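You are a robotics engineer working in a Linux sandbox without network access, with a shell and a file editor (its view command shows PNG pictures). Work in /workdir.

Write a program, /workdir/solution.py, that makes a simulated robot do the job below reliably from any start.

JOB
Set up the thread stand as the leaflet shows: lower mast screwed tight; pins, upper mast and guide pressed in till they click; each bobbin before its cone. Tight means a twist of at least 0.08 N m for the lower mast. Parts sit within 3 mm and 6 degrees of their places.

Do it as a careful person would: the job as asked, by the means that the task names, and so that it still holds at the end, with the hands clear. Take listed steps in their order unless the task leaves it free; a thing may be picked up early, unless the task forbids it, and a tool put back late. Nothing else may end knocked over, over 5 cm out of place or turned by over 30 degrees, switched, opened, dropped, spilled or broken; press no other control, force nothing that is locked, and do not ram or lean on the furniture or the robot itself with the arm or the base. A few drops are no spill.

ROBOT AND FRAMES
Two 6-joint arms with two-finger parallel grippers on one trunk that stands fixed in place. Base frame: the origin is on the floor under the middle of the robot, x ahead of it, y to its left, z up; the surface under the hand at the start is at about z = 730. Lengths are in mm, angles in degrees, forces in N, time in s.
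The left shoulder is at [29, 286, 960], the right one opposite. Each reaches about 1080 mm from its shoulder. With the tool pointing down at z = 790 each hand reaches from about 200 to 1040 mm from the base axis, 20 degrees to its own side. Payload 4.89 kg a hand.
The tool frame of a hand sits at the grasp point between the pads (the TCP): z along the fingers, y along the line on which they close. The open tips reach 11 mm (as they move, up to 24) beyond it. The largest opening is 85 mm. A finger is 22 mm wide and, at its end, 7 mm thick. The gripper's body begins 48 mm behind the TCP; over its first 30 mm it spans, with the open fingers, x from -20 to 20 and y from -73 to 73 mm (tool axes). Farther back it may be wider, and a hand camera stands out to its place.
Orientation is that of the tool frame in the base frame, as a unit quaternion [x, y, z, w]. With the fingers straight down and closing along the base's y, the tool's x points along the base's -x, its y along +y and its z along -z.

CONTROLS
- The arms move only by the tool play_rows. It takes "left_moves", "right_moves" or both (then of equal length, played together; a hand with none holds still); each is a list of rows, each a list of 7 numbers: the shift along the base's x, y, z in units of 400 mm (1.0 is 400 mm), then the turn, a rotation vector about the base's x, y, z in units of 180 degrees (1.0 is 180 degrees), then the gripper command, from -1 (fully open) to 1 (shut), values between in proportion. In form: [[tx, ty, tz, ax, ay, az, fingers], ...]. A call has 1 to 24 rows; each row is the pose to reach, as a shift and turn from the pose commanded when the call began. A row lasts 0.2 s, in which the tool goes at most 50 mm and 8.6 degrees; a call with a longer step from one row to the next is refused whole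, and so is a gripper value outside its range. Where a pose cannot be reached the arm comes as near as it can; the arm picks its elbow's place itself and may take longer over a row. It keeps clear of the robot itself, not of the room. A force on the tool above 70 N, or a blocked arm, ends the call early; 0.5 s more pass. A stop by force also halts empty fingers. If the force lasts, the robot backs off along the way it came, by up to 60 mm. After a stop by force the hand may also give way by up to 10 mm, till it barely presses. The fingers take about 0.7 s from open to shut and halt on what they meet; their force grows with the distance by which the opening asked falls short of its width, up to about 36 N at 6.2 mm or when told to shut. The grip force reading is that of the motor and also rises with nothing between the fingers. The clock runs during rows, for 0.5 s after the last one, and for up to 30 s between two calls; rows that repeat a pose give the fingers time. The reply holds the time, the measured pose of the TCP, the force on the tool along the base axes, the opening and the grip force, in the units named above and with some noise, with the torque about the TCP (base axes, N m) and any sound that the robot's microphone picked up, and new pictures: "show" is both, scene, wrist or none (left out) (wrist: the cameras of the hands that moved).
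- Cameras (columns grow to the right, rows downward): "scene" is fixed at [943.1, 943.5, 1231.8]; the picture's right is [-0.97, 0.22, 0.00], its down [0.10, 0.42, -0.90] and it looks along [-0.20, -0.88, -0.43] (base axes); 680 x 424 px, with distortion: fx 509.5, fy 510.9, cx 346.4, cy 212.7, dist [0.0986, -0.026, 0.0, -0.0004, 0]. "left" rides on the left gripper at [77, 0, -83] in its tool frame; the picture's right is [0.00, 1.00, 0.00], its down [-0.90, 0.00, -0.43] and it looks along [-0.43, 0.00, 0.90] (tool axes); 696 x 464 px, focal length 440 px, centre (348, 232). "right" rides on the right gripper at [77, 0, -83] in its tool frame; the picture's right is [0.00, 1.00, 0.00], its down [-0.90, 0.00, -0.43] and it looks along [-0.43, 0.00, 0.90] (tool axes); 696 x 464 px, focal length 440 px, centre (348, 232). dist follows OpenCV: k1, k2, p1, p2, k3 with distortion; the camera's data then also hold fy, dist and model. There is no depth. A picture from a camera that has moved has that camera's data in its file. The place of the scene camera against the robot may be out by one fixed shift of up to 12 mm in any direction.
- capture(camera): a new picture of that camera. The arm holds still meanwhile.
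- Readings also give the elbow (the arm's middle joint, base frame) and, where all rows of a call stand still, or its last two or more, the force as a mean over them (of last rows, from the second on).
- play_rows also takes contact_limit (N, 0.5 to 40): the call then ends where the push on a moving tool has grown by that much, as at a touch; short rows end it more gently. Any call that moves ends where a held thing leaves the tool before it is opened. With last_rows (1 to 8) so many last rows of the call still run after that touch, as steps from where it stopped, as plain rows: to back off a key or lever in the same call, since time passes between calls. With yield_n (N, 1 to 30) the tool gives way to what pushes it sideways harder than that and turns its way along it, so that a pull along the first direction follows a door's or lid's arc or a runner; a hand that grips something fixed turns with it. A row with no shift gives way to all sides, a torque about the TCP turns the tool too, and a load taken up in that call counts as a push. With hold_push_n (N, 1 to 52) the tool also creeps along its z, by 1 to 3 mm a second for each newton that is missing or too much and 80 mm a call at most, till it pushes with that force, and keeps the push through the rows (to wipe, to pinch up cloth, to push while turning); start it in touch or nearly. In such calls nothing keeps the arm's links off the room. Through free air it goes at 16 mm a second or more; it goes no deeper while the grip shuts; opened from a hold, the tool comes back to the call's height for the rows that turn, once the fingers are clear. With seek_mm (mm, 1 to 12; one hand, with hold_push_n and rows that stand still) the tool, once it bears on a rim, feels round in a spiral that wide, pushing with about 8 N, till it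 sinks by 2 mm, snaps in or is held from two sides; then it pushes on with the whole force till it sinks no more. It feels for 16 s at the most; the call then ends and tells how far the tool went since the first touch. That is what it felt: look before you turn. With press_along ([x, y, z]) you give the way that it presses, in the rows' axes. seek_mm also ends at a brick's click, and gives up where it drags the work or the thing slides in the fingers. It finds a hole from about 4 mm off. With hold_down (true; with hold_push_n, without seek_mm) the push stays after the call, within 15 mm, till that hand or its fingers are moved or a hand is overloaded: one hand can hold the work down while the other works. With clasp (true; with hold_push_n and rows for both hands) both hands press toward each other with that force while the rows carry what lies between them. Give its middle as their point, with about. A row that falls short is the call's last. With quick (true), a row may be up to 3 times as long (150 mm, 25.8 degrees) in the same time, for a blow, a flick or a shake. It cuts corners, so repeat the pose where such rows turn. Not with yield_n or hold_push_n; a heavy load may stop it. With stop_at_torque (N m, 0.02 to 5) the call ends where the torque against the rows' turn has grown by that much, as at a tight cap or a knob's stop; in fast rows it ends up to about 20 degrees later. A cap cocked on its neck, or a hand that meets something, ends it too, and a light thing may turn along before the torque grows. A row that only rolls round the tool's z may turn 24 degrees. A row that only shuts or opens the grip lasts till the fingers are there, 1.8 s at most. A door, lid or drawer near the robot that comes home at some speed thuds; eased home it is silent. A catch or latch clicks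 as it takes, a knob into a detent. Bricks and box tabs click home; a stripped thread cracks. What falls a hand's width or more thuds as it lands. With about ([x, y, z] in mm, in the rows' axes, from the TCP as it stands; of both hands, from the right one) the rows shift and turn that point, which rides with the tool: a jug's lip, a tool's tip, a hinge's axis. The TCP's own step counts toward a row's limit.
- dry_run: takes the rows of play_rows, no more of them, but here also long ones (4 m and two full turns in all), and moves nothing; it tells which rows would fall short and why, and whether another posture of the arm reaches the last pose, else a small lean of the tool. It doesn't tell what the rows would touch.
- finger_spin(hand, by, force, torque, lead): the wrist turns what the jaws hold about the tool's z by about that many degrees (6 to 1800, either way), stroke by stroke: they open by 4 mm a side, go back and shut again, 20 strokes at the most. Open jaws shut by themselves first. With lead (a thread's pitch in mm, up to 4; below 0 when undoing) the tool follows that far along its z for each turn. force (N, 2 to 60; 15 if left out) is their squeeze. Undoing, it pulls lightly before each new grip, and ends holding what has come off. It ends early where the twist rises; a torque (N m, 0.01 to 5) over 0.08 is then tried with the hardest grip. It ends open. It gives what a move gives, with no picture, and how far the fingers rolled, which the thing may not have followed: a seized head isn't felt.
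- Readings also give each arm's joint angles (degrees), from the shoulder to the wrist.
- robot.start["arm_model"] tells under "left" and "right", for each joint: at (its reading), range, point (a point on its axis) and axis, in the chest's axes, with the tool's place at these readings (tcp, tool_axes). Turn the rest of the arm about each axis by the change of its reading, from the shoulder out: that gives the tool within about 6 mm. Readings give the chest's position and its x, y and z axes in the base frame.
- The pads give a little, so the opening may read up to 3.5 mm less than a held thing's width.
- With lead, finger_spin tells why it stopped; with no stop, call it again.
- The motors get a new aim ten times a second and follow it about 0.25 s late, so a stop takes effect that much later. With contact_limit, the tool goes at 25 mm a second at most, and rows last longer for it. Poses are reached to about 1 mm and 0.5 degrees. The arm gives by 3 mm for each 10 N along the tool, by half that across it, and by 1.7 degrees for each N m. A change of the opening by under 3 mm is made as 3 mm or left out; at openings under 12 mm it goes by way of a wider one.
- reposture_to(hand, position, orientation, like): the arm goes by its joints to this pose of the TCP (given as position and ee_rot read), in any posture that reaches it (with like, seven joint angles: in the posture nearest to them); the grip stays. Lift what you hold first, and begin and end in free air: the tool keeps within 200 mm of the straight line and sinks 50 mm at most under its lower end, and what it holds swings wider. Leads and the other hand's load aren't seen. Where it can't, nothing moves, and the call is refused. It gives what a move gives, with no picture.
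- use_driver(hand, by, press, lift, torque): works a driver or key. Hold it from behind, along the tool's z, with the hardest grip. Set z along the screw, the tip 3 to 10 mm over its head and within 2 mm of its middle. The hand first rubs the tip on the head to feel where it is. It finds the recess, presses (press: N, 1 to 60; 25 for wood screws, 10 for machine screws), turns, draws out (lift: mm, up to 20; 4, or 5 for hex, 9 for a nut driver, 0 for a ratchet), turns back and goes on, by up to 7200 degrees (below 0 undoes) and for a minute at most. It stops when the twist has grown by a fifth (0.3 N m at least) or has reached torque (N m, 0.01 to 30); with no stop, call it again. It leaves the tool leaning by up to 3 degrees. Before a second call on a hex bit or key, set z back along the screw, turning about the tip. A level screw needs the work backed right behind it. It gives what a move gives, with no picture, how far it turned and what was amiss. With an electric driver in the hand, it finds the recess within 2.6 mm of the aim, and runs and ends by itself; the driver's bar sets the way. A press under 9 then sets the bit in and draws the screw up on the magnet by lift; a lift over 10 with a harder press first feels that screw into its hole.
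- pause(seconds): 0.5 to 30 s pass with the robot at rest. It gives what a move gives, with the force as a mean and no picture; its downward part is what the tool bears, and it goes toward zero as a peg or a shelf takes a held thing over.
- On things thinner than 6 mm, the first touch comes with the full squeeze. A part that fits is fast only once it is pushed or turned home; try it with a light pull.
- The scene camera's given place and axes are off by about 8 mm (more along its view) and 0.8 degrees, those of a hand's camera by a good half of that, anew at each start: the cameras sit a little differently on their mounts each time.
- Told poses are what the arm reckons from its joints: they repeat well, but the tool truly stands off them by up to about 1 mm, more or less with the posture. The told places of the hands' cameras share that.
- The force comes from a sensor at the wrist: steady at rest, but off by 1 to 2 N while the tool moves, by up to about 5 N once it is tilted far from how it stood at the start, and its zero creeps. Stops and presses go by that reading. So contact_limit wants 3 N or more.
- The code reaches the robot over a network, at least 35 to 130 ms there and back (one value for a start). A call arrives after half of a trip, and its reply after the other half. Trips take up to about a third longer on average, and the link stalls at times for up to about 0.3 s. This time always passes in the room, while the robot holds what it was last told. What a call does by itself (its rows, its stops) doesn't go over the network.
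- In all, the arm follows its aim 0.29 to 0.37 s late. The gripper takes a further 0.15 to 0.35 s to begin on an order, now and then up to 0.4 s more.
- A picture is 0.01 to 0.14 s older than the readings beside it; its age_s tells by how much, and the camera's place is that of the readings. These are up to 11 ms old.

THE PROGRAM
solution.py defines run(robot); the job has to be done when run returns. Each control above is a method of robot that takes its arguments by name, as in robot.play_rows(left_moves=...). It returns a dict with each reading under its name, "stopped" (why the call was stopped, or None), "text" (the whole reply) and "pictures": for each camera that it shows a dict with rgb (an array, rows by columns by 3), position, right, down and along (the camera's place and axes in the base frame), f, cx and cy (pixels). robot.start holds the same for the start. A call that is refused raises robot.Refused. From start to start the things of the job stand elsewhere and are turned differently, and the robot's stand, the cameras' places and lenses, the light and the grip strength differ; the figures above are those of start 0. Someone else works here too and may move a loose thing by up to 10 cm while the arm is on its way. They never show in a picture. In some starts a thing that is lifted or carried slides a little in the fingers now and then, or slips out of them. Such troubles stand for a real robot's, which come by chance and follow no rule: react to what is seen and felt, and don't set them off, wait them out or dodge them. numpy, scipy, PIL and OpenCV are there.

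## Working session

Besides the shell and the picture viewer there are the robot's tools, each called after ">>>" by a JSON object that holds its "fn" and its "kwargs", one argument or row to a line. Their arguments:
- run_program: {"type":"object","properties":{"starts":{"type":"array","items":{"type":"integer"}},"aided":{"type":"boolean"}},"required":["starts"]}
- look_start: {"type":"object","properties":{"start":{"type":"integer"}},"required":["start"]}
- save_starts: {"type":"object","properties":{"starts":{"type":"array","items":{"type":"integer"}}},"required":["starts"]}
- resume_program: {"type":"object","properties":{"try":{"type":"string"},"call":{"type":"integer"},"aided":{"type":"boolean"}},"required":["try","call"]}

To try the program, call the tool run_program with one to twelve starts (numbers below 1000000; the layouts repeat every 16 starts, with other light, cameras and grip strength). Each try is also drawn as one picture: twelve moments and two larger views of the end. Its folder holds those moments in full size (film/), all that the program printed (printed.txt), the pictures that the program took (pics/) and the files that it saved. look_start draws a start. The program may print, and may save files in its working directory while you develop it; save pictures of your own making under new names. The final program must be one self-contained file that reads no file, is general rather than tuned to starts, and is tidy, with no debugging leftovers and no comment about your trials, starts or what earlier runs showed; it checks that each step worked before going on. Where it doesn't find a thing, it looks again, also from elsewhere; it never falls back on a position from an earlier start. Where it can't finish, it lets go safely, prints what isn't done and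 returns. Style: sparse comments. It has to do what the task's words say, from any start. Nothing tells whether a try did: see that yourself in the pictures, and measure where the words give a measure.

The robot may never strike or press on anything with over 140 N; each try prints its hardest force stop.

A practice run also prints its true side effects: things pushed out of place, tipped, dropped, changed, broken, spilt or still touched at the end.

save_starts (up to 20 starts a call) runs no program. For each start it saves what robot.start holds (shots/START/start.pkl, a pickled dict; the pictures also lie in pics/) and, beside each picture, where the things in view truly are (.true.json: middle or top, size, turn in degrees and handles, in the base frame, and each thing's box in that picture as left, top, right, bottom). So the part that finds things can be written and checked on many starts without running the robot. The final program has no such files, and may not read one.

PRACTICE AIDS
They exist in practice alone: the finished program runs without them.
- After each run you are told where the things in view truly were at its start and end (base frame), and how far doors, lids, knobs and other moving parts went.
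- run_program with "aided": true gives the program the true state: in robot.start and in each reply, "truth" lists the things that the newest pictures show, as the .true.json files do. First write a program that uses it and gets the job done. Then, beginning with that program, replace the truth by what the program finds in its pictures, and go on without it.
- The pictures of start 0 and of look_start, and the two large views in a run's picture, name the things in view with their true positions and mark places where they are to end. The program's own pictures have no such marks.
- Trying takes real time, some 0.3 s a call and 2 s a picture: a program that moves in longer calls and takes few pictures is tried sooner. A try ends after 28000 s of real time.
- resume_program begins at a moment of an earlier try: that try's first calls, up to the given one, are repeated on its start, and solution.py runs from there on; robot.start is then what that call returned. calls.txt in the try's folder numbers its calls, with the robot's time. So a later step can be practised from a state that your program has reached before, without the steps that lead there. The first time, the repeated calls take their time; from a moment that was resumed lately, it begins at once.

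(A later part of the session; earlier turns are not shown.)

```bash
cd /workdir && cat src/70_job.py
```

```text
# ---------------------------------------------------------------- handling a part

# Where to try for a hole, in a widening spiral; the camera is less sure along the tool's x than across it.
PROBES = [0.55 * np.sqrt(k) * turn(Z, 137.5 * k)[:3, 0] * [1.5, 1, 0] for k in range(16)]


@dataclass
class Rest:
    pose: np.ndarray
    release: np.ndarray     # where the part is let go; a squat one that leans there tips upright
    travel: float = 0
    cost: float = 0


class Handler(Bench):
    """Takes parts up and puts them down."""

    def judge(self, hand, part, place, rise, held=False):
        """Makes a function that tells the cost of each grasp on the part at place; a blocked view adds to it."""
        solids, ground = self.obstacles(hand, part), self.ground()
        if beyond(self.stand, (123, 73), [place[:3, 3]]) > 0:
            solids += ground[2:]
        if part.kind.brim:
            ground.append(box(-30, 30, -30, 30, 0, part.kind.brim, place))
        body = part.kind.shape.balls_at(place)[::3, :3]
        screens = [(shape, T) for shape, T in self.things(part) if 5 < norm(T[:2, 3] - place[:2, 3]) < 200]

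        def costs(grasps):
            cost = stance(hand, part.kind, place, grasps, rise, ground, solids, held)
            for i in np.flatnonzero(np.isfinite(cost)):
                tool = place @ grasps[i]
                cost[i] += 2.5 * np.mean(~in_sight(body, (tool @ shift(z=-STAND_OFF) @ CAMERA)[:3, 3], screens))
                cost[i] += 4 * sum(norm(twist_between(tool, bump) * np.repeat([1, 35], 3)) < 16 for bump in self.bumps)
            return cost
        return costs

    def plan(self, parts, place, travel):
        """The cost of taking one of the parts to place (inf: there is no way), and the best part, hand and grasp for it."""
        best, choice = np.inf, None
        for hand, part in product(sorted(self.hands, key=lambda hand: hand is not self.hand), parts):
            taking, putting = self.judge(hand, part, part.pose, 25), self.judge(hand, part, place, travel)
            for cost, grasps in grips(part.kind):
                cost += 0 if hand is self.hand else 3
                if cost >= best:
                    break
                total = cost + taking(grasps)
                if total.min() < best:
                    total += putting(grasps) if part.kind is GUIDE else putting(grasps).min()
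                if total.min() < best:
                    best, choice = total.min(), (part, hand, grasps[total.argmin()])
        return best, choice

    def grip(self, part, grasp):
        """Takes a last look at the part from close by, then closes the fingers on it."""
        hand, kind = self.hand, part.kind
        hand.fingers = min(hand.fingers, kind.width + SPARE)
        self.travel(part.pose @ grasp @ shift(z=-STAND_OFF))
        hand.set_fingers(kind.width + SPARE)
        view = self.glance(part)
        for nudges in ([0], [-6, 0, 6]):
            T, support = best_of(self.refit(part, moved(part.pose, by), [view], (10, 8, 6, 4, 3, 2)) for by in grid(nudges, nudges, [0]))
            if support > 0.7:
                break
        print(" close %.2f" % support, (T[:3, 3] - part.pose[:3, 3]).round(1), round(angle(T[:3, 2], part.pose[:3, 2]), 1), end="")  #D
        if support < (0.44 if self.missed(kind, T) else 0.52):
            self.miss(part)
            raise Lost("it is not where it was")
        part.pose = T if kind is GUIDE else pose(T[:3, 3], aligned(part.pose, T[:3, 2])[:3, :3])
        goal = part.pose @ grasp
        hand.move(goal @ shift(z=-STAND_OFF + 15))
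        hand.feel(goal[:3, 3] - hand.pose[:3, 3], 6, 5)
        if norm(goal[:3, 3] - hand.pose[:3, 3]) > 2.5:
            self.bumps.append(goal)
            hand.back_off()
            raise Lost("the fingers met something on their way to it")
        if kind.rack and part.pose[2, 2] < 0.5:
            # A lying rod is held well only if the fingertips reach right down to the ground.
            hand.feel(9 * goal[:3, 2], 4, 1.5)
            hand.relax()
        hand.set_fingers(0)
        print(" grip %.1f/%.1f %.0fN" % (hand.opening, kind.width, hand.reply[hand.side + "_gripper_force"]))  #D
        if not -4.5 < hand.opening - kind.width < 4:
            self.bumps.append(goal)
            if support < 0.75 or hand.opening < kind.width:
                self.miss(part)
            hand.back_off()
            raise Lost("the fingers didn't close on it")

    def take(self, part, hand, grasp):
        print("plan", part.kind.name, hand.side, "cost 0 tilt %.0f" % np.degrees(np.arcsin(np.clip(-grasp[2, 0], -1, 1))), "tip %.1f" % (grasp @ [0, 0, fingertip(part.kind.width), 1])[2], end="")  #D
        self.use(hand)
        self.grip(part, grasp)
        hand.load = load = Load(part, inv(hand.pose) @ part.pose, hand.opening)
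        # Closing, the pads have drawn the part's axis into the plane midway between them.
        middle = load.inside @ shift(z=load.hold)
        load.inside = moved(aligned(middle, middle[:3, 2] * [1, 0, 1]), -middle[1, 3] * Y) @ shift(z=-load.hold)
        up = part.pose[:3, 2] if part.kind.rack and part.pose[2, 2] > 0.9 else Z
        part.pose = None
        if hand.feel(30 * up, 9, 5):
            self.let_go()
            raise Lost("it is stuck")
        self.glance()

    def check_load(self, view):
        """Measures how the part lies in the fingers. Between the pads it may sink, roll and, less likely, swivel."""
        load = self.hand.load
        kind, screens = load.part.kind, self.things()
        middle, down = apply(load.inside, load.hold * Z), unit(-view.tool[2, :3] * [1, 0, 1])

        def fitted(inside, leeway, reaches):
            T, support = fit(kind.shape, view.tool @ inside, [view], (leeway, 0.5, leeway, 0.4, leeway, 0.4), reaches, screens, load.hold, True)
            inside = inv(view.tool) @ T
            aside = np.cross(apply(inside, load.hold * Z) - middle, down)[1]
            return inside, support - 0.015 * (angle(inside[:3, 2], load.inside[:3, 2]) + abs(aside))

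        inside, support = fitted(load.inside, 0.6, (4, 3, 2, 2))
        null = support  #D
        if support < 0.8:
            sinks, rolls = (range(0, 7, 3), range(-15, 16, 3)) if kind is GUIDE else (range(-3, 22, 3), [0])
            slides = [shift(*middle + sunk * down) @ turn(Y, swivel) @ shift(*-middle) @ load.inside @ turn(Z, roll)
                      for sunk, swivel, roll in grid(sinks, (-10, -5, -2, 0, 2, 5, 10), rolls)]
            slid = fitted(best_of(fitted(slide, 2, (8, 6, 4, 2)) for slide in slides)[0], 1.5, (4, 3, 2, 2))
            if slid[1] > support + 0.1:
                inside, support = slid
        d = twist_between(load.inside @ shift(z=kind.hold), inside @ shift(z=kind.hold)); print(" hand %.2f %.2f" % (null, support), d[:3].round(1), np.degrees(d[4]).round(1), "SLID" * int(null != support), end="")  #D
        if support > 0.35:
            load.inside = inside

    def tool_at(self, place, travel):
        """The best pose of the tool for putting its load at place, or None."""
        hand, load = self.hand, self.hand.load
        grasps = (SPINS[:1] if load.part.kind is GUIDE else SPINS) @ inv(load.inside)
        cost = self.judge(hand, load.part, place, travel, held=True)(grasps)
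        cost += abs(posture(hand.side, place @ grasps)[1] - posture(hand.side, hand.pose[None])[1]) / 200
        return place @ grasps[cost.argmin()] if np.isfinite(cost.min()) else None

    def sighting(self, tool, entry):
        """A free pose near tool from which the load doesn't hide the point entry."""
        hand, load = self.hand, self.hand.load
        shifts = grid(*[(-150, -100, -60, -40, -20, 0, 20, 40, 60, 100, 150)] * 2, (0, 25, 50))
        poses = np.array([moved(tool, s) for s in shifts[np.argsort(norm(shifts, axis=1))]])
        gaps = clearance(hand.balls(poses, load=load.balls()), self.ground() + self.obstacles(hand))
        ring = entry + 7 * SPINS[::3, :3, 0]
        for T in poses[(gaps > min(gaps[0] - 0.5, 10)) & (posture(hand.side, poses)[0] < 0.95)]:
            x, y, z = apply(inv(T @ CAMERA), ring).T
            things = [(load.part.kind.shape, T @ load.inside)] + [t for t in self.things() if norm(t[1][:2, 3] - entry[:2]) > 5]
            if np.all((abs(x / z) < 0.6) & (y / z > -0.45) & (y / z < 0.1) & in_sight(ring, (T @ CAMERA)[:3, 3], things)):
                return T
        return tool

    def carry(self, place, travel):
        """Brings the load close above place and measures it there. Returns the view."""
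        hand = self.hand
        for _ in range(3):
            tool = self.tool_at(place, travel)
            if tool is None:
                raise Lost("it can't be put there with this grip")
            self.travel(self.sighting(moved(tool, (travel + 10) * Z), place[:3, 3] + travel * Z))
            view = self.glance()
            self.check_load(view)
            if angle(hand.load_pose()[:3, 2], place[:3, 2]) < 3:
                break
        return view

    def thread(self, entry, axes):
        """Sets the load, turned to these axes, on the point entry; if it bears on a rim, lifts it and tries close by."""
        hand = self.hand
        for k, probe in enumerate(PROBES):
            spot = entry + apply(turn(Z, heading(hand.pose[:3, 1]) - 90), probe)
            (hand.move if k else self.travel)(pose(spot + 6 * Z, axes) @ inv(hand.load.inside))
            hand.feel(-14 * Z, 6, 2, first=(spot - hand.load_pose()[:3, 3]) * [1, 1, 0])
            print("  sunk %.1f" % (entry[2] - hand.load_pose()[2, 3]), (hand.load_pose()[:2, 3] - entry[:2]).round(1), end="")  #D
            if entry[2] - hand.load_pose()[2, 3] > 3.6:
                return
        raise Lost("it doesn't go in")

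    def lower(self, place, travel, lean=np.zeros(3), short=0):
        """Slides the load down to place, drawing a leaning post upright. Returns how far above place it stopped."""
        hand = self.hand

        def left():
            return hand.load_pose()[2, 3] - place[2, 3]

        axes = (place if hand.load.part.kind is GUIDE else aligned(hand.load_pose(), place[:3, 2]))[:3, :3]
        if travel:
            self.thread(place[:3, 3] + travel * Z + lean, axes)
        else:
            self.travel(pose(place[:3, 3] + 6 * Z, axes) @ inv(hand.load.inside))
        if norm(lean) > 1.2:
            hand.feel(-lean, 6)
        if left() > 20:
            hand.feel((8 - left()) * Z, 10, 5)
        if short or not hand.load.part.kind.click:
            hand.push_down(max(left() - short, 0) + 1, 4)
        print("  left %.1f" % left(), hand.reply[hand.side + "_ft_force"], end="")  #D
        return left()

    def square(self, place):
        """Turns the load about its axis until it points the way place does."""
        hand = self.hand
        self.check_load(hand.snap())
        T = hand.load_pose()
        off = wrap(heading(place[:3, 0]) - heading(T[:3, 0]))
        print("  square %.1f" % off, end="")  #D
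        if abs(off) > 1:
            hand.move(T @ turn(Z, off) @ inv(T) @ hand.aim)

    def let_go(self):
        self.hand.load.part.pose = self.hand.load_pose()
        self.hand.back_off()

    def ease(self, points, part):
        """How well the hands would get at the part at each point: worse near other things, far out or off the mat."""
        solids = furniture(self.mat) + solids_of(self.things(part)) + self.ground()[2:]
        room = [clearance(np.c_[points + height * Z, np.full(len(points), radius)][:, None], solids) for height, radius in ((0, 70), (100, 100))]
        reach = np.min([norm(points - shoulder, axis=1) for shoulder in SHOULDERS.values()], 0)
        return np.minimum(room, 0).sum(0) - 0.4 * np.maximum(reach - 750, 0) - np.maximum(beyond(self.mat, (400, 135), points), 0)

    def rests(self, part, near):
        """Free places to put a part down for a while: upright ones first, lying ones last."""
        kind, spots = part.kind, []
        points = apply(self.mat, grid(range(-380, 381, 20), range(-120, 121, 20), [0]))
        for point in points[np.argsort(norm(points - near, axis=1) - 8 * self.ease(points, part))]:
            if len(spots) < 6 and all(norm(point - spot) > 90 for spot in spots + [near]):
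                spots.append(point)
        stands = [moved(aligned(self.mat, Z), spot - self.mat[:3, 3]) for spot in spots]
        if kind.rack:
            filled = [self.rack_at(other.pose) for other in self.parts if other.pose is not None]
            rests = [Rest(T, T, kind.rack.top) for shape, T in self.racks if shape is kind.rack and not any(T is R for R in filled)]
        else:
            rests = [Rest(T @ spin, T @ spin) for T in stands for spin in SPINS[::6 if kind is GUIDE else 24]]
        rim = kind.shape.pieces[0].radii[0]
        if kind.shape.size < 35:
            rests += [Rest(T, T @ spin @ shift(y=-rim) @ turn(X, 40) @ shift(y=rim), cost=5) for T in stands for spin in SPINS[::6]]
        if kind is not GUIDE:
            rests += [Rest(moved(T, spot), moved(T, spot), cost=10) for spot in spots[:4] for T in resting(kind.shape, kind.lying, 90, 0)]
        solids = furniture(self.mat) + solids_of(self.things(part)) + self.ground()[2:]
        return [rest for rest in rests if rest.travel or clearance(kind.shape.balls_at(rest.release)[None], solids)[0] > 15]

    def put_down(self, rest):
        part = self.hand.load.part
        self.carry(rest.release, rest.travel)
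        self.lower(rest.release, rest.travel, short=0.1)
        self.let_go()
        part.pose = rest.pose

    def get_rid(self):
        """Puts the load down at the first free place that this grip allows."""
        for rest in self.rests(self.hand.load.part, self.hand.pose[:3, 3]):
            if self.tool_at(rest.release, rest.travel) is not None:
                return self.put_down(rest)
        raise Lost("there is nowhere to put it down")

    def relays(self, part, place):
        """Rests by way of which the part can get to place, each with its cost and how to take the part there."""
        for rest in self.rests(part, (part.pose[:3, 3] + place[:3, 3]) / 2):
            cost, choice = self.plan([part], rest.release, rest.travel)
            if choice and np.isfinite(onward := self.plan([Part(part.kind, rest.pose)], place, part.kind.travel)[0]):
                yield cost + rest.cost + onward, choice, rest

    def can_take(self, part, without=None):
        """Could the part be lifted at all, were that other part out of the way?"""
        parts, self.parts = self.parts, [other for other in self.parts if other is not without]
        choice = self.plan([part], part.pose, 0)[1]
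        self.parts = parts
        return choice is not None

    def set_aside(self, part):
        """Moves the part to a free place. False if there is no way."""
        for rest in self.rests(part, part.pose[:3, 3]) if self.can_take(part) else ():
            if choice := self.plan([part], rest.release, rest.travel)[1]:
                print("  ASIDE", part.kind.name)  #D
                self.take(*choice)
                self.put_down(rest)
                return True
        return False

    def neighbours(self, part):
        """The loose parts that hem this one in, the worst first."""
        def slack(other):
            solids = solids_of([(other.kind.shape, other.pose)])
            return clearance(part.kind.shape.balls_at(part.pose)[None] + [0, 0, 0, 100], solids)[0] + 100 - 0.7 * other.kind.shape.top

        others = [other for other in self.parts if other.pose is not None and not other.seated and other is not part]
        return sorted((other for other in others if slack(other) < 30), key=slack)

    def free(self, part):
        """Betters the lie of a part that can't be taken to its place: moves it, or what is in the way, or pushes it."""
        near = self.neighbours(part)
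        for other in [part] + [other for other in near if self.can_take(part, without=other)]:
            if self.set_aside(other):
                return True
        return self.shove(part) or any(map(self.set_aside, near))

    def outlets(self, part):
        """Level shifts that bring the part unhindered to where the hands get at it better, the best first."""
        solids = furniture(self.mat) + solids_of(self.things(part)) + self.ground()
        shifts = np.vstack([0 * X] + [length * SPINS[:, :3, 0] for length in (35, 70, 110)])
        balls = part.kind.shape.balls_at(moved(part.pose, 3 * Z))
        gaps = np.min([clearance(balls + np.c_[f * shifts, 0 * shifts[:, 0]][:, None], solids) for f in np.linspace(0, 1, 12)], 0)
        worth = self.ease(apply(part.pose, part.kind.shape.middle) + shifts, part) - 0.05 * norm(shifts, axis=1)
        return [shifts[i] for i in np.argsort(-worth) if i and worth[i] > worth[0] - 10 and gaps[i] > min(gaps[0] - 1.5, 0)]

    def shoves(self, part):
        """Ways to push the part along the ground with shut fingers: the hand, its first pose and its shift."""
        shape, ground = part.kind.shape, self.ground()
        balls, own = shape.balls_at(part.pose), solids_of([(shape, part.pose)])
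        levels = [z for z in np.min(balls[:, 2] - balls[:, 3]) + np.array([2, 10.5, 18]) if z < balls[:, 2].max()]
        turns = np.array([shift(z=z + PAD_HALF * np.sin(np.radians(tilt))) @ tool_turn(yaw, tilt) @ shift(z=-fingertip(0))
                          for tilt, z, yaw in grid((0, 15, 30, 45), levels, range(0, 360, 30))])
        for by, along in product(self.outlets(part), (0, 0.4, -0.4, 0.75, -0.75) if shape.size > 35 else (0,)):
            way, point = unit(by), apply(part.pose, shape.middle + along * shape.size * Z) * [1, 1, 0]
            met = balls[abs(np.cross(balls[:, :3] - point, way)[:, 2]) < PAD_HALF + 3]
            for hand, lead in product(self.hands, (12.5, 19)):
                starts = shift(*point - way * (np.max((point - met[:, :3]) @ way, initial=0) + lead)) @ turns
                starts = starts[clearance(hand.balls(starts, 0), own) > 1.5]
                solids, push = self.obstacles(hand, part), by + 8 * way
                for before, after in [(shift(*f * push), np.eye(4)) for f in (0, 1, 0.67, 0.33)] + [(np.eye(4), shift(z=-d)) for d in (35, STAND_OFF)]:
                    if len(starts):
                        at = hand.balls(poses := before @ starts @ after, 0)
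                        starts = starts[(posture(hand.side, poses)[0] < 0.9) & (clearance(at, solids) > 2.5) & (clearance(at, ground) > 0.5)]
                if len(starts):
                    yield hand, starts[0], push

    def shove(self, part):
        """Pushes the part some way towards more room, after which it has to be found anew. False if there is no way."""
        for hand, start, push in islice(self.shoves(part), 1):
            print("  SHOVE", part.kind.name, hand.side, push.round(), round(angle(start[:3, 2], -Z)))  #D
            self.use(hand)
            hand.fingers = 0
            self.travel(start @ shift(z=-STAND_OFF))
            if not hand.feel(STAND_OFF * start[:3, 2], 5, 5):
                hand.feel(push, 5, 4)
                hand.move(moved(hand.pose, -5 * unit(push)))
            part.pose = None
            hand.back_off()
        return part.pose is None

    def fetch(self, parts, place):
        """Takes up one of the parts so that it can go to place, if need be by way of a rest and a new grip."""
        part, travel = parts[0], parts[0].kind.travel
        _, choice = self.plan(parts, place, travel)
        if not choice and self.can_take(part) and (relays := list(islice(self.relays(part, place), 3))):
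            _, choice, rest = min(relays, key=lambda relay: relay[0])
            self.take(*choice)
            self.put_down(rest)
            _, choice = self.plan(parts, place, travel)
        if not choice:
            raise Lost("it first had to be freed" if self.free(part) else "there is no way to take it")
        self.take(*choice)


# ---------------------------------------------------------------- the job

TIGHT = 0.16    # N m
TRIES = 9


class Job(Handler):
    @property
    def done(self):
        return sum(part.seated for part in self.parts)

    def loose(self, kind):
        return [part for part in self.parts if part.kind is kind and part.pose is not None and not part.seated]

    def locate(self, part, place, views):
        """Where the views show a part near place, given the play of pins and masts, and how well they bear it out."""
        pivot = part.kind.shape.top - 120
        screens = self.screens(part)
        leans, turns = np.arange(-2, 3) * 1.2, (-3, 0, 3) if part.kind is GUIDE else (0,)
        starts = [place @ shift(z=pivot) @ turn(X, a) @ turn(Y, b) @ turn(Z, c) @ shift(z=-pivot) for a, b, c in grid(leans, leans, turns)]
        return best_of(fit(part.kind.shape, T, views, (0.3, 0.3, 0.3, 1, 1, 1), (6, 4, 3, 2), screens, pivot) for T in starts)

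    def shows(self, part, place, views):
        """Do the views show the part at place?"""
        T, support = self.locate(part, place, views)
        print(" seat %.2f" % support, (apply(inv(place) @ T, part.kind.shape.top * Z) - part.kind.shape.top * Z).round(1), end="")  #D
        return support > 0.58 and norm(apply(T, part.kind.shape.middle) - apply(place, part.kind.shape.middle)) < 3

    def lean(self, place, view):
        """How far the top of the pin or mast that stands at place is off its axis."""
        posts = [part for part in self.parts if part.seated and part.kind.click and norm(part.pose[:2, 3] - place[:2, 3]) < 5]
        for post in sorted(posts, key=lambda part: -part.pose[2, 3])[:1]:
            T, support = self.locate(post, post.pose, [view])
            top = post.kind.shape.top * Z
            print("  lean %.2f" % support, (apply(T, top) - apply(post.pose, top)).round(1), end="")  #D
            if support > 0.6:
                return (apply(T, top) - apply(post.pose, top)) * [1, 1, 0]
        return np.zeros(3)

    def insert(self, seat):
        """Puts the load in its seat and lets go. True if it is home."""
        hand, kind = self.hand, self.hand.load.part.kind
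        view = self.carry(self.stand @ seat, kind.travel)
        if self.base_in_view(view) > 0.08 and not self.check_stand(view):
            self.find_stand()
            view = self.carry(self.stand @ seat, kind.travel)
        place = self.stand @ seat
        hand.clicked = False
        left = self.lower(place, kind.travel, self.lean(place, view), kind.thread)
        if kind.click and not hand.clicked:
            if kind is GUIDE:
                self.square(place)
            hand.push_down(left, kind.click)
            left = hand.load_pose()[2, 3] - place[2, 3]
            print("  push left %.1f" % left, hand.clicked, hand.reply[hand.side + "_ft_force"], end="")  #D
        if left > kind.thread + 4 and not hand.clicked:
            raise Lost(f"it sticks {left:.0f} mm above its seat")
        self.let_go()
        return hand.clicked or not (kind.click or kind.thread)

    def from_above(self, part, height, opening):
        """The best pose of the tool in the part's frame with the fingers straight down and their tips at this height."""
        tools = SPINS @ shift(z=height) @ FINGERS_DOWN @ shift(z=-fingertip(opening))
        strain, roll, *_ = posture(self.hand.side, part.pose @ tools)
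        gap = clearance(self.hand.balls(part.pose @ tools, opening + SPARE), self.obstacles(self.hand, part))
        return tools[np.argmin(abs(roll) / 100 + strain + np.maximum(15 - gap, 0))]

    def tighten(self, part):
        """Grips the lower mast from straight above and screws it down. True once the twist is there."""
        hand = self.hand
        self.grip(part, self.from_above(part, part.kind.hold - part.kind.depth, part.kind.width))
        hand.play(paced(line(hand.aim, hand.aim @ turn(Z, 120)), 10), hold_push_n=5)
        for _ in range(3):
            reply = hand.note(self.robot.finger_spin(hand=hand.side, by=1800, force=20, torque=TIGHT, lead=1.25))
            print("  spin", reply["fingers rolled"], reply["stopped"], hand.pose[:3, 3].round(1))  #D
            if reply["stopped"]:
                break
        hand.set_fingers(part.kind.width + SPARE)
        hand.back_off()
        return "torque" in (reply["stopped"] or "")

    def press(self, part):
        """Presses on the part's top with a shut finger's tip. True once it clicks."""
        hand = self.hand
        tool = part.pose @ self.from_above(part, part.kind.shape.top + 12, 0) @ shift(y=3)
        hand.set_fingers(0)
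        self.travel(tool)
        hand.clicked = False
        for force in (28, 38):
            if not hand.clicked:
                hand.push_down(hand.pose[2, 3] - tool[2, 3] + 12, force)
                print("  PRESS", force, hand.clicked, hand.reply[hand.side + "_ft_force"], (hand.pose[2, 3] - tool[2, 3]).round(1), end="")  #D
        hand.back_off()
        return hand.clicked

    def do_step(self, kind, seat):
        """One try at a step, going on from wherever the last one ended."""
        part = next((part for part in self.loose(kind) if norm(part.pose[:3, 3] - (self.stand @ seat)[:3, 3]) < 5), None)
        home = not (kind.click or kind.thread)
        if part is None:
            if not (self.hand.load or self.loose(kind)):
                raise Lost("it is nowhere in sight")
            if not self.hand.load:
                in_the_way = [part for part in self.loose(kind) if beyond(self.stand, (123, 73), [part.pose[:3, 3]]) < 0]
                self.fetch(in_the_way or self.loose(kind), self.stand @ seat)
            part = self.hand.load.part
            home = self.insert(seat)
        part.pose = place = self.stand @ seat
        if not home:
            part.pose = moved(place, kind.thread * Z)
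            home = self.tighten(part) if kind.thread else self.press(part)
            part.pose = place
        if not (self.shows(part, place, [self.glance(part)]) or self.shows(part, place, self.look_at(kind, place))):
            part.pose = None
            raise Lost("it is not seen in its seat")
        if not home:
            raise Lost("it isn't tight" if kind.thread else "it hasn't clicked")
        part.seated = True
        print("  OK t %.0f" % self.hand.reply["time_s"])  #D

    def look_at(self, kind, place):
        front = heading(self.stand[:3, 1])
        return [view for yaw in (-50, 50) for view in self.look(apply(place, kind.shape.middle), 260, yaw=front + yaw, tilt=10)]

    def recover(self, kind, seat, regrip):
        """Lifts the load clear after a mishap or, with an empty hand, looks for whatever is not where it was."""
        hand, place = self.hand, self.stand @ seat
        point = hand.pose[:3, 3] * [1, 1, 0] + self.mat[2, 3] * Z
        at_seat = norm(point[:2] - place[:2, 3]) < 40
        hand.relax()
        if hand.load:
            hand.feel(max(place[2, 3] + kind.travel + 10 - hand.load_pose()[2, 3] if at_seat else 0, 10) * Z, 12, 5)
            if regrip:
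                self.get_rid()
            return
        hand.set_fingers(max(hand.opening, kind.width + SPARE))
        for part in self.missing():
            if part.kind is kind and at_seat and self.shows(part, place, self.look_at(kind, place)):
                part.pose = place
                return
        self.search(point)

    def assemble(self):
        """Takes the steps in their order, each only once the one before it has worked."""
        for kind, seat in STEPS[self.done:]:
            for attempt in range(TRIES):
                try:
                    if attempt:
                        self.recover(kind, shift(*seat), regrip=attempt % 3 == 0)
                    elif self.missing():
                        self.search(self.misses[-1] if self.misses else None)
                    self.do_step(kind, shift(*seat))
                    break
                except Lost as trouble:
                    print(f"{kind.name}: {trouble}")
            else:
                raise Lost(f"the {kind.name} could not be fitted")

    def withdraw(self):
        """Puts down whatever is held and takes the hand away."""
        if self.hand.load:
            self.hand.relax()
            self.hand.feel(20 * Z, 12, 5)
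            self.get_rid()
        self.park(self.hand)


def retried(action, tries):
    for _ in range(tries - 1):
        try:
            return action()
        except Lost as trouble:
            print(f"Trying again: {trouble}")
    return action()


def run(robot):
    job = Job(robot)
    try:
        retried(job.get_bearings, 2)
        job.assemble()
    except (Lost, robot.Refused) as trouble:
        print(f"Stopped: {trouble}. Not done:", ", ".join(kind.name for kind, _ in STEPS[job.done:]))
    try:
        retried(job.withdraw, 3)
    except Lost as trouble:
        print(f"The hand could not be withdrawn: {trouble}")
```

```bash
cd /workdir && cat src/60_job.py
```

```text
# ---------------------------------------------------------------- knowing the table

SURVEY = ((-360, -70), (-360, 130), (-120, 100), (120, 100), (360, 130), (360, -70), (120, -90), (-120, -90))


def beyond(frame, half, points):
    """How far the points lie outside the rectangle with these half sizes."""
    return np.max(abs(apply(inv(frame), points)[:, :2]) - half, 1)


class Bench:
    """What stands where, and the looking that keeps this up to date."""

    def __init__(self, robot):
        self.robot = robot
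        self.hands = [Hand(robot, side) for side in SHOULDERS]
        self.hand = self.mat = self.stand = None
        self.parts = [Part(kind) for kind, _ in STEPS]
        self.debug = []  #D
        self.racks, self.first_views = [], []
        self.misses, self.bumps = [], []    # where a part was looked for in vain, and tool poses that met something

    def missing(self):
        held = [hand.load.part for hand in self.hands if hand.load]
        return [part for part in self.parts if part.pose is None and part not in held]

    def things(self, but=None):
        things = [(part.kind.shape, part.pose) for part in self.parts if part.pose is not None and part is not but]
        if self.stand is not None:
            things += [(STUD, self.stand @ shift(0, STUD_Y))] + [(PEG, self.stand @ shift(x, PEG_Y)) for x in ROW]
        return things + self.racks

    def screens(self, but=None):
        """What may hide something from the camera."""
        load = self.hand.load
        return self.things(but) + [(LEAFLET, self.mat @ LEAFLET_PLACE)] + ([(load.part.kind.shape, self.hand.load_pose())] if load else [])

    def ground(self):
        """The table, the mat and the stand's base."""
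        solids = [box(-2000, 2000, -2000, 2000, -100, -MAT_HEIGHT, self.mat), box(-430, 430, -165, 165, -20, 0, self.mat)]
        return solids + ([] if self.stand is None else [box(-123, 123, -73, 73, -BASE_HEIGHT, 0, self.stand)])

    def obstacles(self, hand, but=None):
        other = self.hands[hand is self.hands[0]]
        return furniture(self.mat) + solids_of(self.things(but)) + other.solids(other.pose if hand is self.hand else self.parking(other))

    def travel(self, goal):
        """An empty hand crosses above everything; a load goes as low as is free, unless a part is unaccounted for."""
        hand = self.hand
        lowest = self.mat[2, 3] + 170
        if norm(goal[:3, 3] - hand.pose[:3, 3]) < 60:
            lowest = 0
        elif hand.load:
            lowest = self.mat[2, 3] + 110 + hand.load.hold if self.missing() else 0
        hand.follow(route(hand, goal, self.ground() + self.obstacles(hand), lowest))

    def look(self, point, distance, **wishes):
        """A view of point from about this distance, in a list that is empty if the hand can't get one."""
        solids = self.obstacles(self.hand) + [box(-2000, 2000, -2000, 2000, -20, 120, self.mat)]
        for goal in viewpoints(self.hand, point, distance, solids, **wishes)[:4]:
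            with suppress(Lost):
                self.travel(goal)
                return [self.hand.snap()]
        return []

    def survey(self, spots, distance=390, tilt=-28):
        return [view for x, y in spots for view in self.look(apply(self.mat, [x, y, 0]), distance, tilt=tilt)]

    def revisit(self):
        """Takes the first views again, each knowing what has changed since."""
        views = []
        for first in self.first_views:
            self.use(first.hand)
            if clearance(self.hand.balls(first.tool[None], WIDEST), self.obstacles(self.hand)) > 20:
                with suppress(Lost):
                    self.travel(first.tool)
                    self.hand.set_fingers(WIDEST)
                    views.append(self.hand.snap())
                    views[-1].compare(first, self.mat)
        return views

    def parking(self, hand):
        """The hand drawn in and swung outwards until it is well away from the mat."""
        side = 1 if hand.side == "left" else -1
        for swing in range(-15, 121, 15):
            goal = shift(*SHOULDERS[hand.side]) @ turn(Z, side * swing) @ shift(400, 0, 170) @ FINGERS_DOWN
            x, y, _ = apply(inv(self.mat), goal[:3, 3])
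            if np.hypot(max(abs(x) - 450, 0), max(abs(y - 50) - 230, 0)) > 500:
                break
        return goal

    def park(self, hand):
        self.hand = hand
        if norm(self.parking(hand)[:3, 3] - hand.pose[:3, 3]) > 20:
            self.travel(self.parking(hand))

    def use(self, hand):
        if hand is not self.hand:
            self.park(self.hands[hand is self.hands[0]])
            self.hand = hand
        if self.stand is not None and not hand.calibrated:
            self.calibrate(self.survey(((-130, 50), (130, 50), (0, -100))))

    def move_stand(self, stand):
        for part in self.parts:
            if part.seated:
                part.pose = stand @ inv(self.stand) @ part.pose
        self.stand = stand

    def base_in_view(self, view):
        """The share of the base's gilding that nothing hides."""
        points = apply(self.stand, BASE_GILDING.points)
        return np.mean(view.sees(points) & in_sight(points, view.camera[:3, 3], self.screens()))

    def check_stand(self, view, least=0.6):
        """Refines the stand's pose by a view. False if the view doesn't bear it out."""
        stand, support = fit(BASE_GILDING, self.stand, [view], (1.5, 1.5, 0.3, 0.02, 0.02, 0.3), (8, 6, 4, 3, 2), self.screens())
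        print("  stand %.2f/%.2f" % (support, self.base_in_view(view)), (stand[:3, 3] - self.stand[:3, 3]).round(1), end="")  #D
        if support > least:
            self.move_stand(stand)
        return support > least

    def find_stand(self):
        """Looks at the stand from high above and, if it has been moved, finds it anew."""
        known = self.stand
        for x in (0, -90, 90):
            for view in self.look(apply(known, [x, 0, 0]), 450, tilt=-28):
                if self.base_in_view(view) < 0.2 or self.check_stand(view):
                    return
                stand, _ = find_base(view, self.mat)
                yaw = wrap(2 * (heading(stand[:3, 0]) - heading(known[:3, 0]))) / 2
                self.move_stand(pose([*stand[:2, 3], known[2, 3]], (turn(Z, yaw) @ known)[:3, :3]))
                if self.base_in_view(view) > 0.5 and self.check_stand(view, 0.8):
                    return
                self.move_stand(known)
        raise Lost("the stand is not where it was")

    def calibrate(self, views):
        """Finds how the camera truly sits on the hand, from views of the base's gilding from all round."""
        middle = self.stand[:3, 3]
        outward = heading(middle - SHOULDERS[self.hand.side])
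        for yaw, tilt, distance in ((140, 15, 280), (70, -15, 300), (0, 30, 300), (-70, -15, 300), (-140, 15, 280)):
            views += self.look(middle, distance, yaw=outward + yaw, tilt=tilt)
        leeway = (0.5, 0.5, 0.3, 0.02, 0.02, 0.1) if any(hand.calibrated for hand in self.hands) else (10, 10, 5, 0.05, 0.05, 2)
        stand, support = fit(BASE_GILDING, self.stand, views, leeway, (12, 10, 8, 6, 4, 3, 2, 2), self.things(), hand=self.hand)
        print("calib", self.hand.side, len(views), round(support, 2), stand[:3, 3].round(1), round(heading(stand[:3, 0]), 2))  #D
        if support < 0.5:
            self.hand.mount = np.eye(4)
            raise Lost(f"the {self.hand.side} camera doesn't see the base well")
        self.move_stand(stand)
        self.hand.calibrated = True

    def get_bearings(self):
        """Finds the mat and the base, looking farther afield if need be, and then the parts."""
        views = [View(self.robot.start["pictures"][hand.side], hand) for hand in self.hands]
        self.mat, self.stand = find_mat(views), None
        for afield in ([], [(600, 600), (650, 100)], [(650, -100), (600, -600)], [(350, 800), (850, 300)]):
            spots = [np.array([x, y, TABLE_Z]) for x, y in afield]
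            middle = np.mean(spots, 0) if spots else self.mat[:3, 3]
            self.use(min(self.hands, key=lambda hand: norm(SHOULDERS[hand.side] - middle)))
            views += [view for spot in spots for view in self.look(spot, 520)]
            self.mat = find_mat(views)
            above = self.survey([(0, 0)], 500)
            views += above
            self.mat = find_mat(views)
            stand, support = find_base(above[0], self.mat) if above else (None, 0)
            if support > 0.55:
                break
        else:
            raise Lost("the base is nowhere in sight")
        self.stand = facing_robot(stand)
        views = above + self.survey(SURVEY)
        self.calibrate(views)
        self.mat[2, 3] = self.stand[2, 3] - BASE_HEIGHT
        self.mat = fit(MAT_EDGES, self.mat, views, (15, 15, 0.01, 0.01, 0.01, 3), (24, 16, 12, 8, 5, 3))[0]
        print("mat", (inv(self.stand) @ self.mat)[:3, 3].round(1))  #D
        self.first_views = views
        self.spot(views)
        if self.missing():
            self.search()

    def level(self, kind, T):
        """T set to stand or lie flat on the table, mat or base if it nearly does so, else None."""
        middle = apply(T, kind.shape.middle)
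        for tilt in (0, kind.lying):
            if abs(angle(T[:3, 2], Z) - tilt) < (3 if kind.shape.size > 40 else 9):
                for top in self.mat[2, 3] + np.array([-MAT_HEIGHT, 0, BASE_HEIGHT]):
                    rest = turn(Z, heading(np.cross(Z, T[:3, 2]) if tilt and kind is not GUIDE else T[:3, 0])) @ resting(kind.shape, tilt, 360, top)[0]
                    if abs(apply(rest, kind.shape.middle)[2] - middle[2]) < 2.5:
                        return moved(rest, middle * [1, 1, 0])

    def rack_at(self, T):
        return next((R for _, R in self.racks if T[2, 2] > 0.9 and norm(T[:3, 3] - R[:3, 3]) < 10), None)

    def refit(self, part, T, views, reaches=(5, 4, 3, 2, 2)):
        """A loose part's pose near T by these views, and how well they bear it out."""
        kind, flat, rack = part.kind, self.level(part.kind, T), self.rack_at(T)
        screens = [(shape, S) for shape, S in self.screens(part) if S is not rack]
        shape = LYING_PIN if kind is PIN and T[2, 2] < 0.7 else kind.shape if rack is None else kind.stored
        T, leeway = (T, (3, 3, 3, 5, 5, 5)) if flat is None else (flat, (3, 3, 0.3, 0.1, 0.1, 3))
        return fit(shape, T, views, leeway, reaches, screens, kind.shape.middle[2])

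    def guesses(self, plan, kind, fallen):
        """Likely shapes and poses of a part: standing or leaning over an edge and, if asked, lying or propped on something."""
        points = plan.points()
        off_mat, off_base = beyond(self.mat, (430, 165), points), beyond(self.stand, (123, 73), points)
        x, y, _ = apply(inv(self.mat), points).T
        free = (abs(x) > 215) | (y < 172)
        for part in self.parts:
            if part.pose is not None and not part.seated:
                free &= norm((points - apply(part.pose, part.kind.shape.middle))[:, :2], axis=1) > 10
        shape, fine, yaw_step = kind.shape, 3 if kind is GUIDE else 360, int(np.clip(240 / kind.shape.size, 3, 12))
        grounds = [(0, (off_mat < 6) & (off_base > -6), off_base), (-MAT_HEIGHT, off_mat > -12, off_mat), (BASE_HEIGHT, off_base < 6, None)]
        for ground, region, off_step in grounds[:3 if fallen else 1 if kind is GUIDE else 2]:
            tries = [(kind.stored, resting(shape, 0, fine, ground), region)]
            if shape.size < 35 and off_step is not None and (fallen or ground):
                leaning = resting(shape, 18, 90, ground) + resting(shape, 33, 90, ground)
                tries.append((shape, leaning, region & (off_step < 20)))
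            if fallen and kind.rack:
                tries.append((shape, resting(shape, 0, fine, ground), region))
            if fallen:
                tries.append((shape, resting(shape, kind.lying, yaw_step, ground), region))
            if fallen and shape.size > 35 and not ground:
                tries += [(shape, [T for side in (-1, 1) for T in resting(shape, kind.lying + side * slope, yaw_step, 0)], free) for slope in (8, 16, 26)]
            for outline, rests, allowed in tries:
                for T in plan.candidates(outline, rests, allowed & free, 12 if kind.rack else 6):
                    yield LYING_PIN if kind is PIN and T[2, 2] < 0.7 else outline, T

    def sightings(self, views, plan, kind, fallen):
        """Where the views show this kind: the shape seen, its pose, its support and the views that show it best."""
        screens, changes = self.screens(), [view.changes for view in views if view.changes]
        for shape, T in self.guesses(plan, kind, fallen):
            near = best_views(kind, T, views, screens)
            flat = fit(shape, T, near, (4, 4, 0.3, 0.1, 0.1, 4), (5, 4, 3, 2), screens) if T[2, 2] > 0.99 else (T, 0)
            T, support = fit(shape, T, near, (4, 4, 3, 6, 6, 4), (5, 4, 3, 2), screens, kind.shape.middle[2])
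            if flat[1] > support - 0.04:
                T, support = flat
            if support > 0.55 and T[2, 2] < 0.7 and kind.width < 22:
                # The edges of mat and base can pass for a small lying part, but they were there from the outset.
                new = fit(shape, T, best_views(kind, T, changes, screens, 0.4), np.full(6, 0.3), (2,), screens)[1]
                self.debug.append((kind.name, support, new, T))  #D
                support *= np.interp(new, (0.25, 0.5), (0.5, 1.1))
            support *= 0.9 ** self.missed(kind, T)
            if support > 0.55:
                yield shape, T, support, near

    def has_room(self, kind, T):
        """Could a part be at T, given the ground and the things already found?"""
        balls = kind.shape.balls_at(T)[:, None]
        others = [(part.kind.shape, part.pose) for part in self.parts if part.pose is not None] + ([] if kind.rack else self.racks)
        gaps = clearance(balls, solids_of(others))
        return gaps.min() > -2 - kind.shape.size / 10 and np.median(gaps) > 3 and clearance(balls, self.ground()).min() > -4.5

    def spot(self, views, least=0.66):
        """Finds missing parts in the views, by outline and colour; the best-seen get first claim on a place."""
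        bare = apply(self.mat, grid(np.arange(-410, 411, 12), np.arange(-145, 146, 12), [0]))
        bare = bare[beyond(self.stand, (123, 73), bare) > 10]
        whole, changed = (Plan(some, self.mat @ shift(0, 45), (500, 270), 2) for some in (views, [v.changes for v in views if v.changes]))
        for plan, fallen in ((whole, False), (changed, True), (whole, True)):
            found, seen = [], {}
            for kind in dict.fromkeys(part.kind for part in self.missing() if plan.views):
                if kind.shape not in seen:
                    seen[kind.shape] = list(self.sightings(views, plan, kind, fallen))
                found += [(support * colour_match(kind, T, near, bare), kind, shape, T, near) for shape, T, support, near in seen[kind.shape]]
            for score, kind, shape, T, near in sorted(found, key=lambda f: -f[0]):
                part = next((part for part in self.missing() if part.kind is kind), None)
                if part and score > (least if fallen else 0.76) and self.has_room(kind, T):
                    if kind.rack and shape is kind.stored and self.rack_at(T) is None:
                        self.racks.append((kind.rack, aligned(T, Z)))
                    part.pose = self.refit(part, T, near)[0]
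                    self.hand.reply["time_s"] < 70 and score > 0.72 or print("  spot", kind.name, round(score, 2), apply(inv(self.mat), apply(part.pose, kind.shape.middle)).round(), round(angle(part.pose[:3, 2], Z)))  #D

    def review(self, views, but=None):
        """Checks the loose parts against the views; one that is not where it was becomes missing."""
        for part in self.parts:
            if part.pose is None or part.seated or part is but:
                continue
            if near := best_views(part.kind, part.pose, views, self.screens(part), 0.7):
                T, support = self.refit(part, part.pose, near, (6, 4, 3, 2, 2))
                if support < 0.51:
                    print("  GONE", part.kind.name, round(support, 2), apply(inv(self.mat), part.pose[:3, 3]).round())  #D
                    self.miss(part)
                elif len(near) > 1:
                    part.pose = T

    def glance(self, but=None):
        """A view from where the hand is, which also shows whether any other part has been moved."""
        view = self.hand.snap()
        self.review([view], but)
        return view

    def miss(self, part):
        """Notes that the part was not found where it was thought to be."""
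        self.misses.append(apply(part.pose, part.kind.shape.middle))
        part.pose = None

    def missed(self, kind, T):
        """How often a part has been looked for in vain at T."""
        return sum(norm(apply(T, kind.shape.middle) - miss) < 15 for miss in self.misses)

    def search(self, point=None):
        """Looks for what is missing: given a point, round it and for changes; then all over the mat, then aslant."""
        rounds = [(lambda: self.survey(SURVEY), 0.66), (lambda: self.survey(SURVEY, 330, 15), 0.56)]
        if point is not None:
            around = apply(inv(self.mat), point)[:2] + [(-90, -50), (90, -50), (0, 90)]
            rounds[:0] = (lambda: self.survey(around, 330), 0.7), (self.revisit, 0.66)
        views = []
        for looks, least in rounds:
            views += looks()
            self.review(views)
            self.spot(views, least)
            if not self.missing():
                break
```

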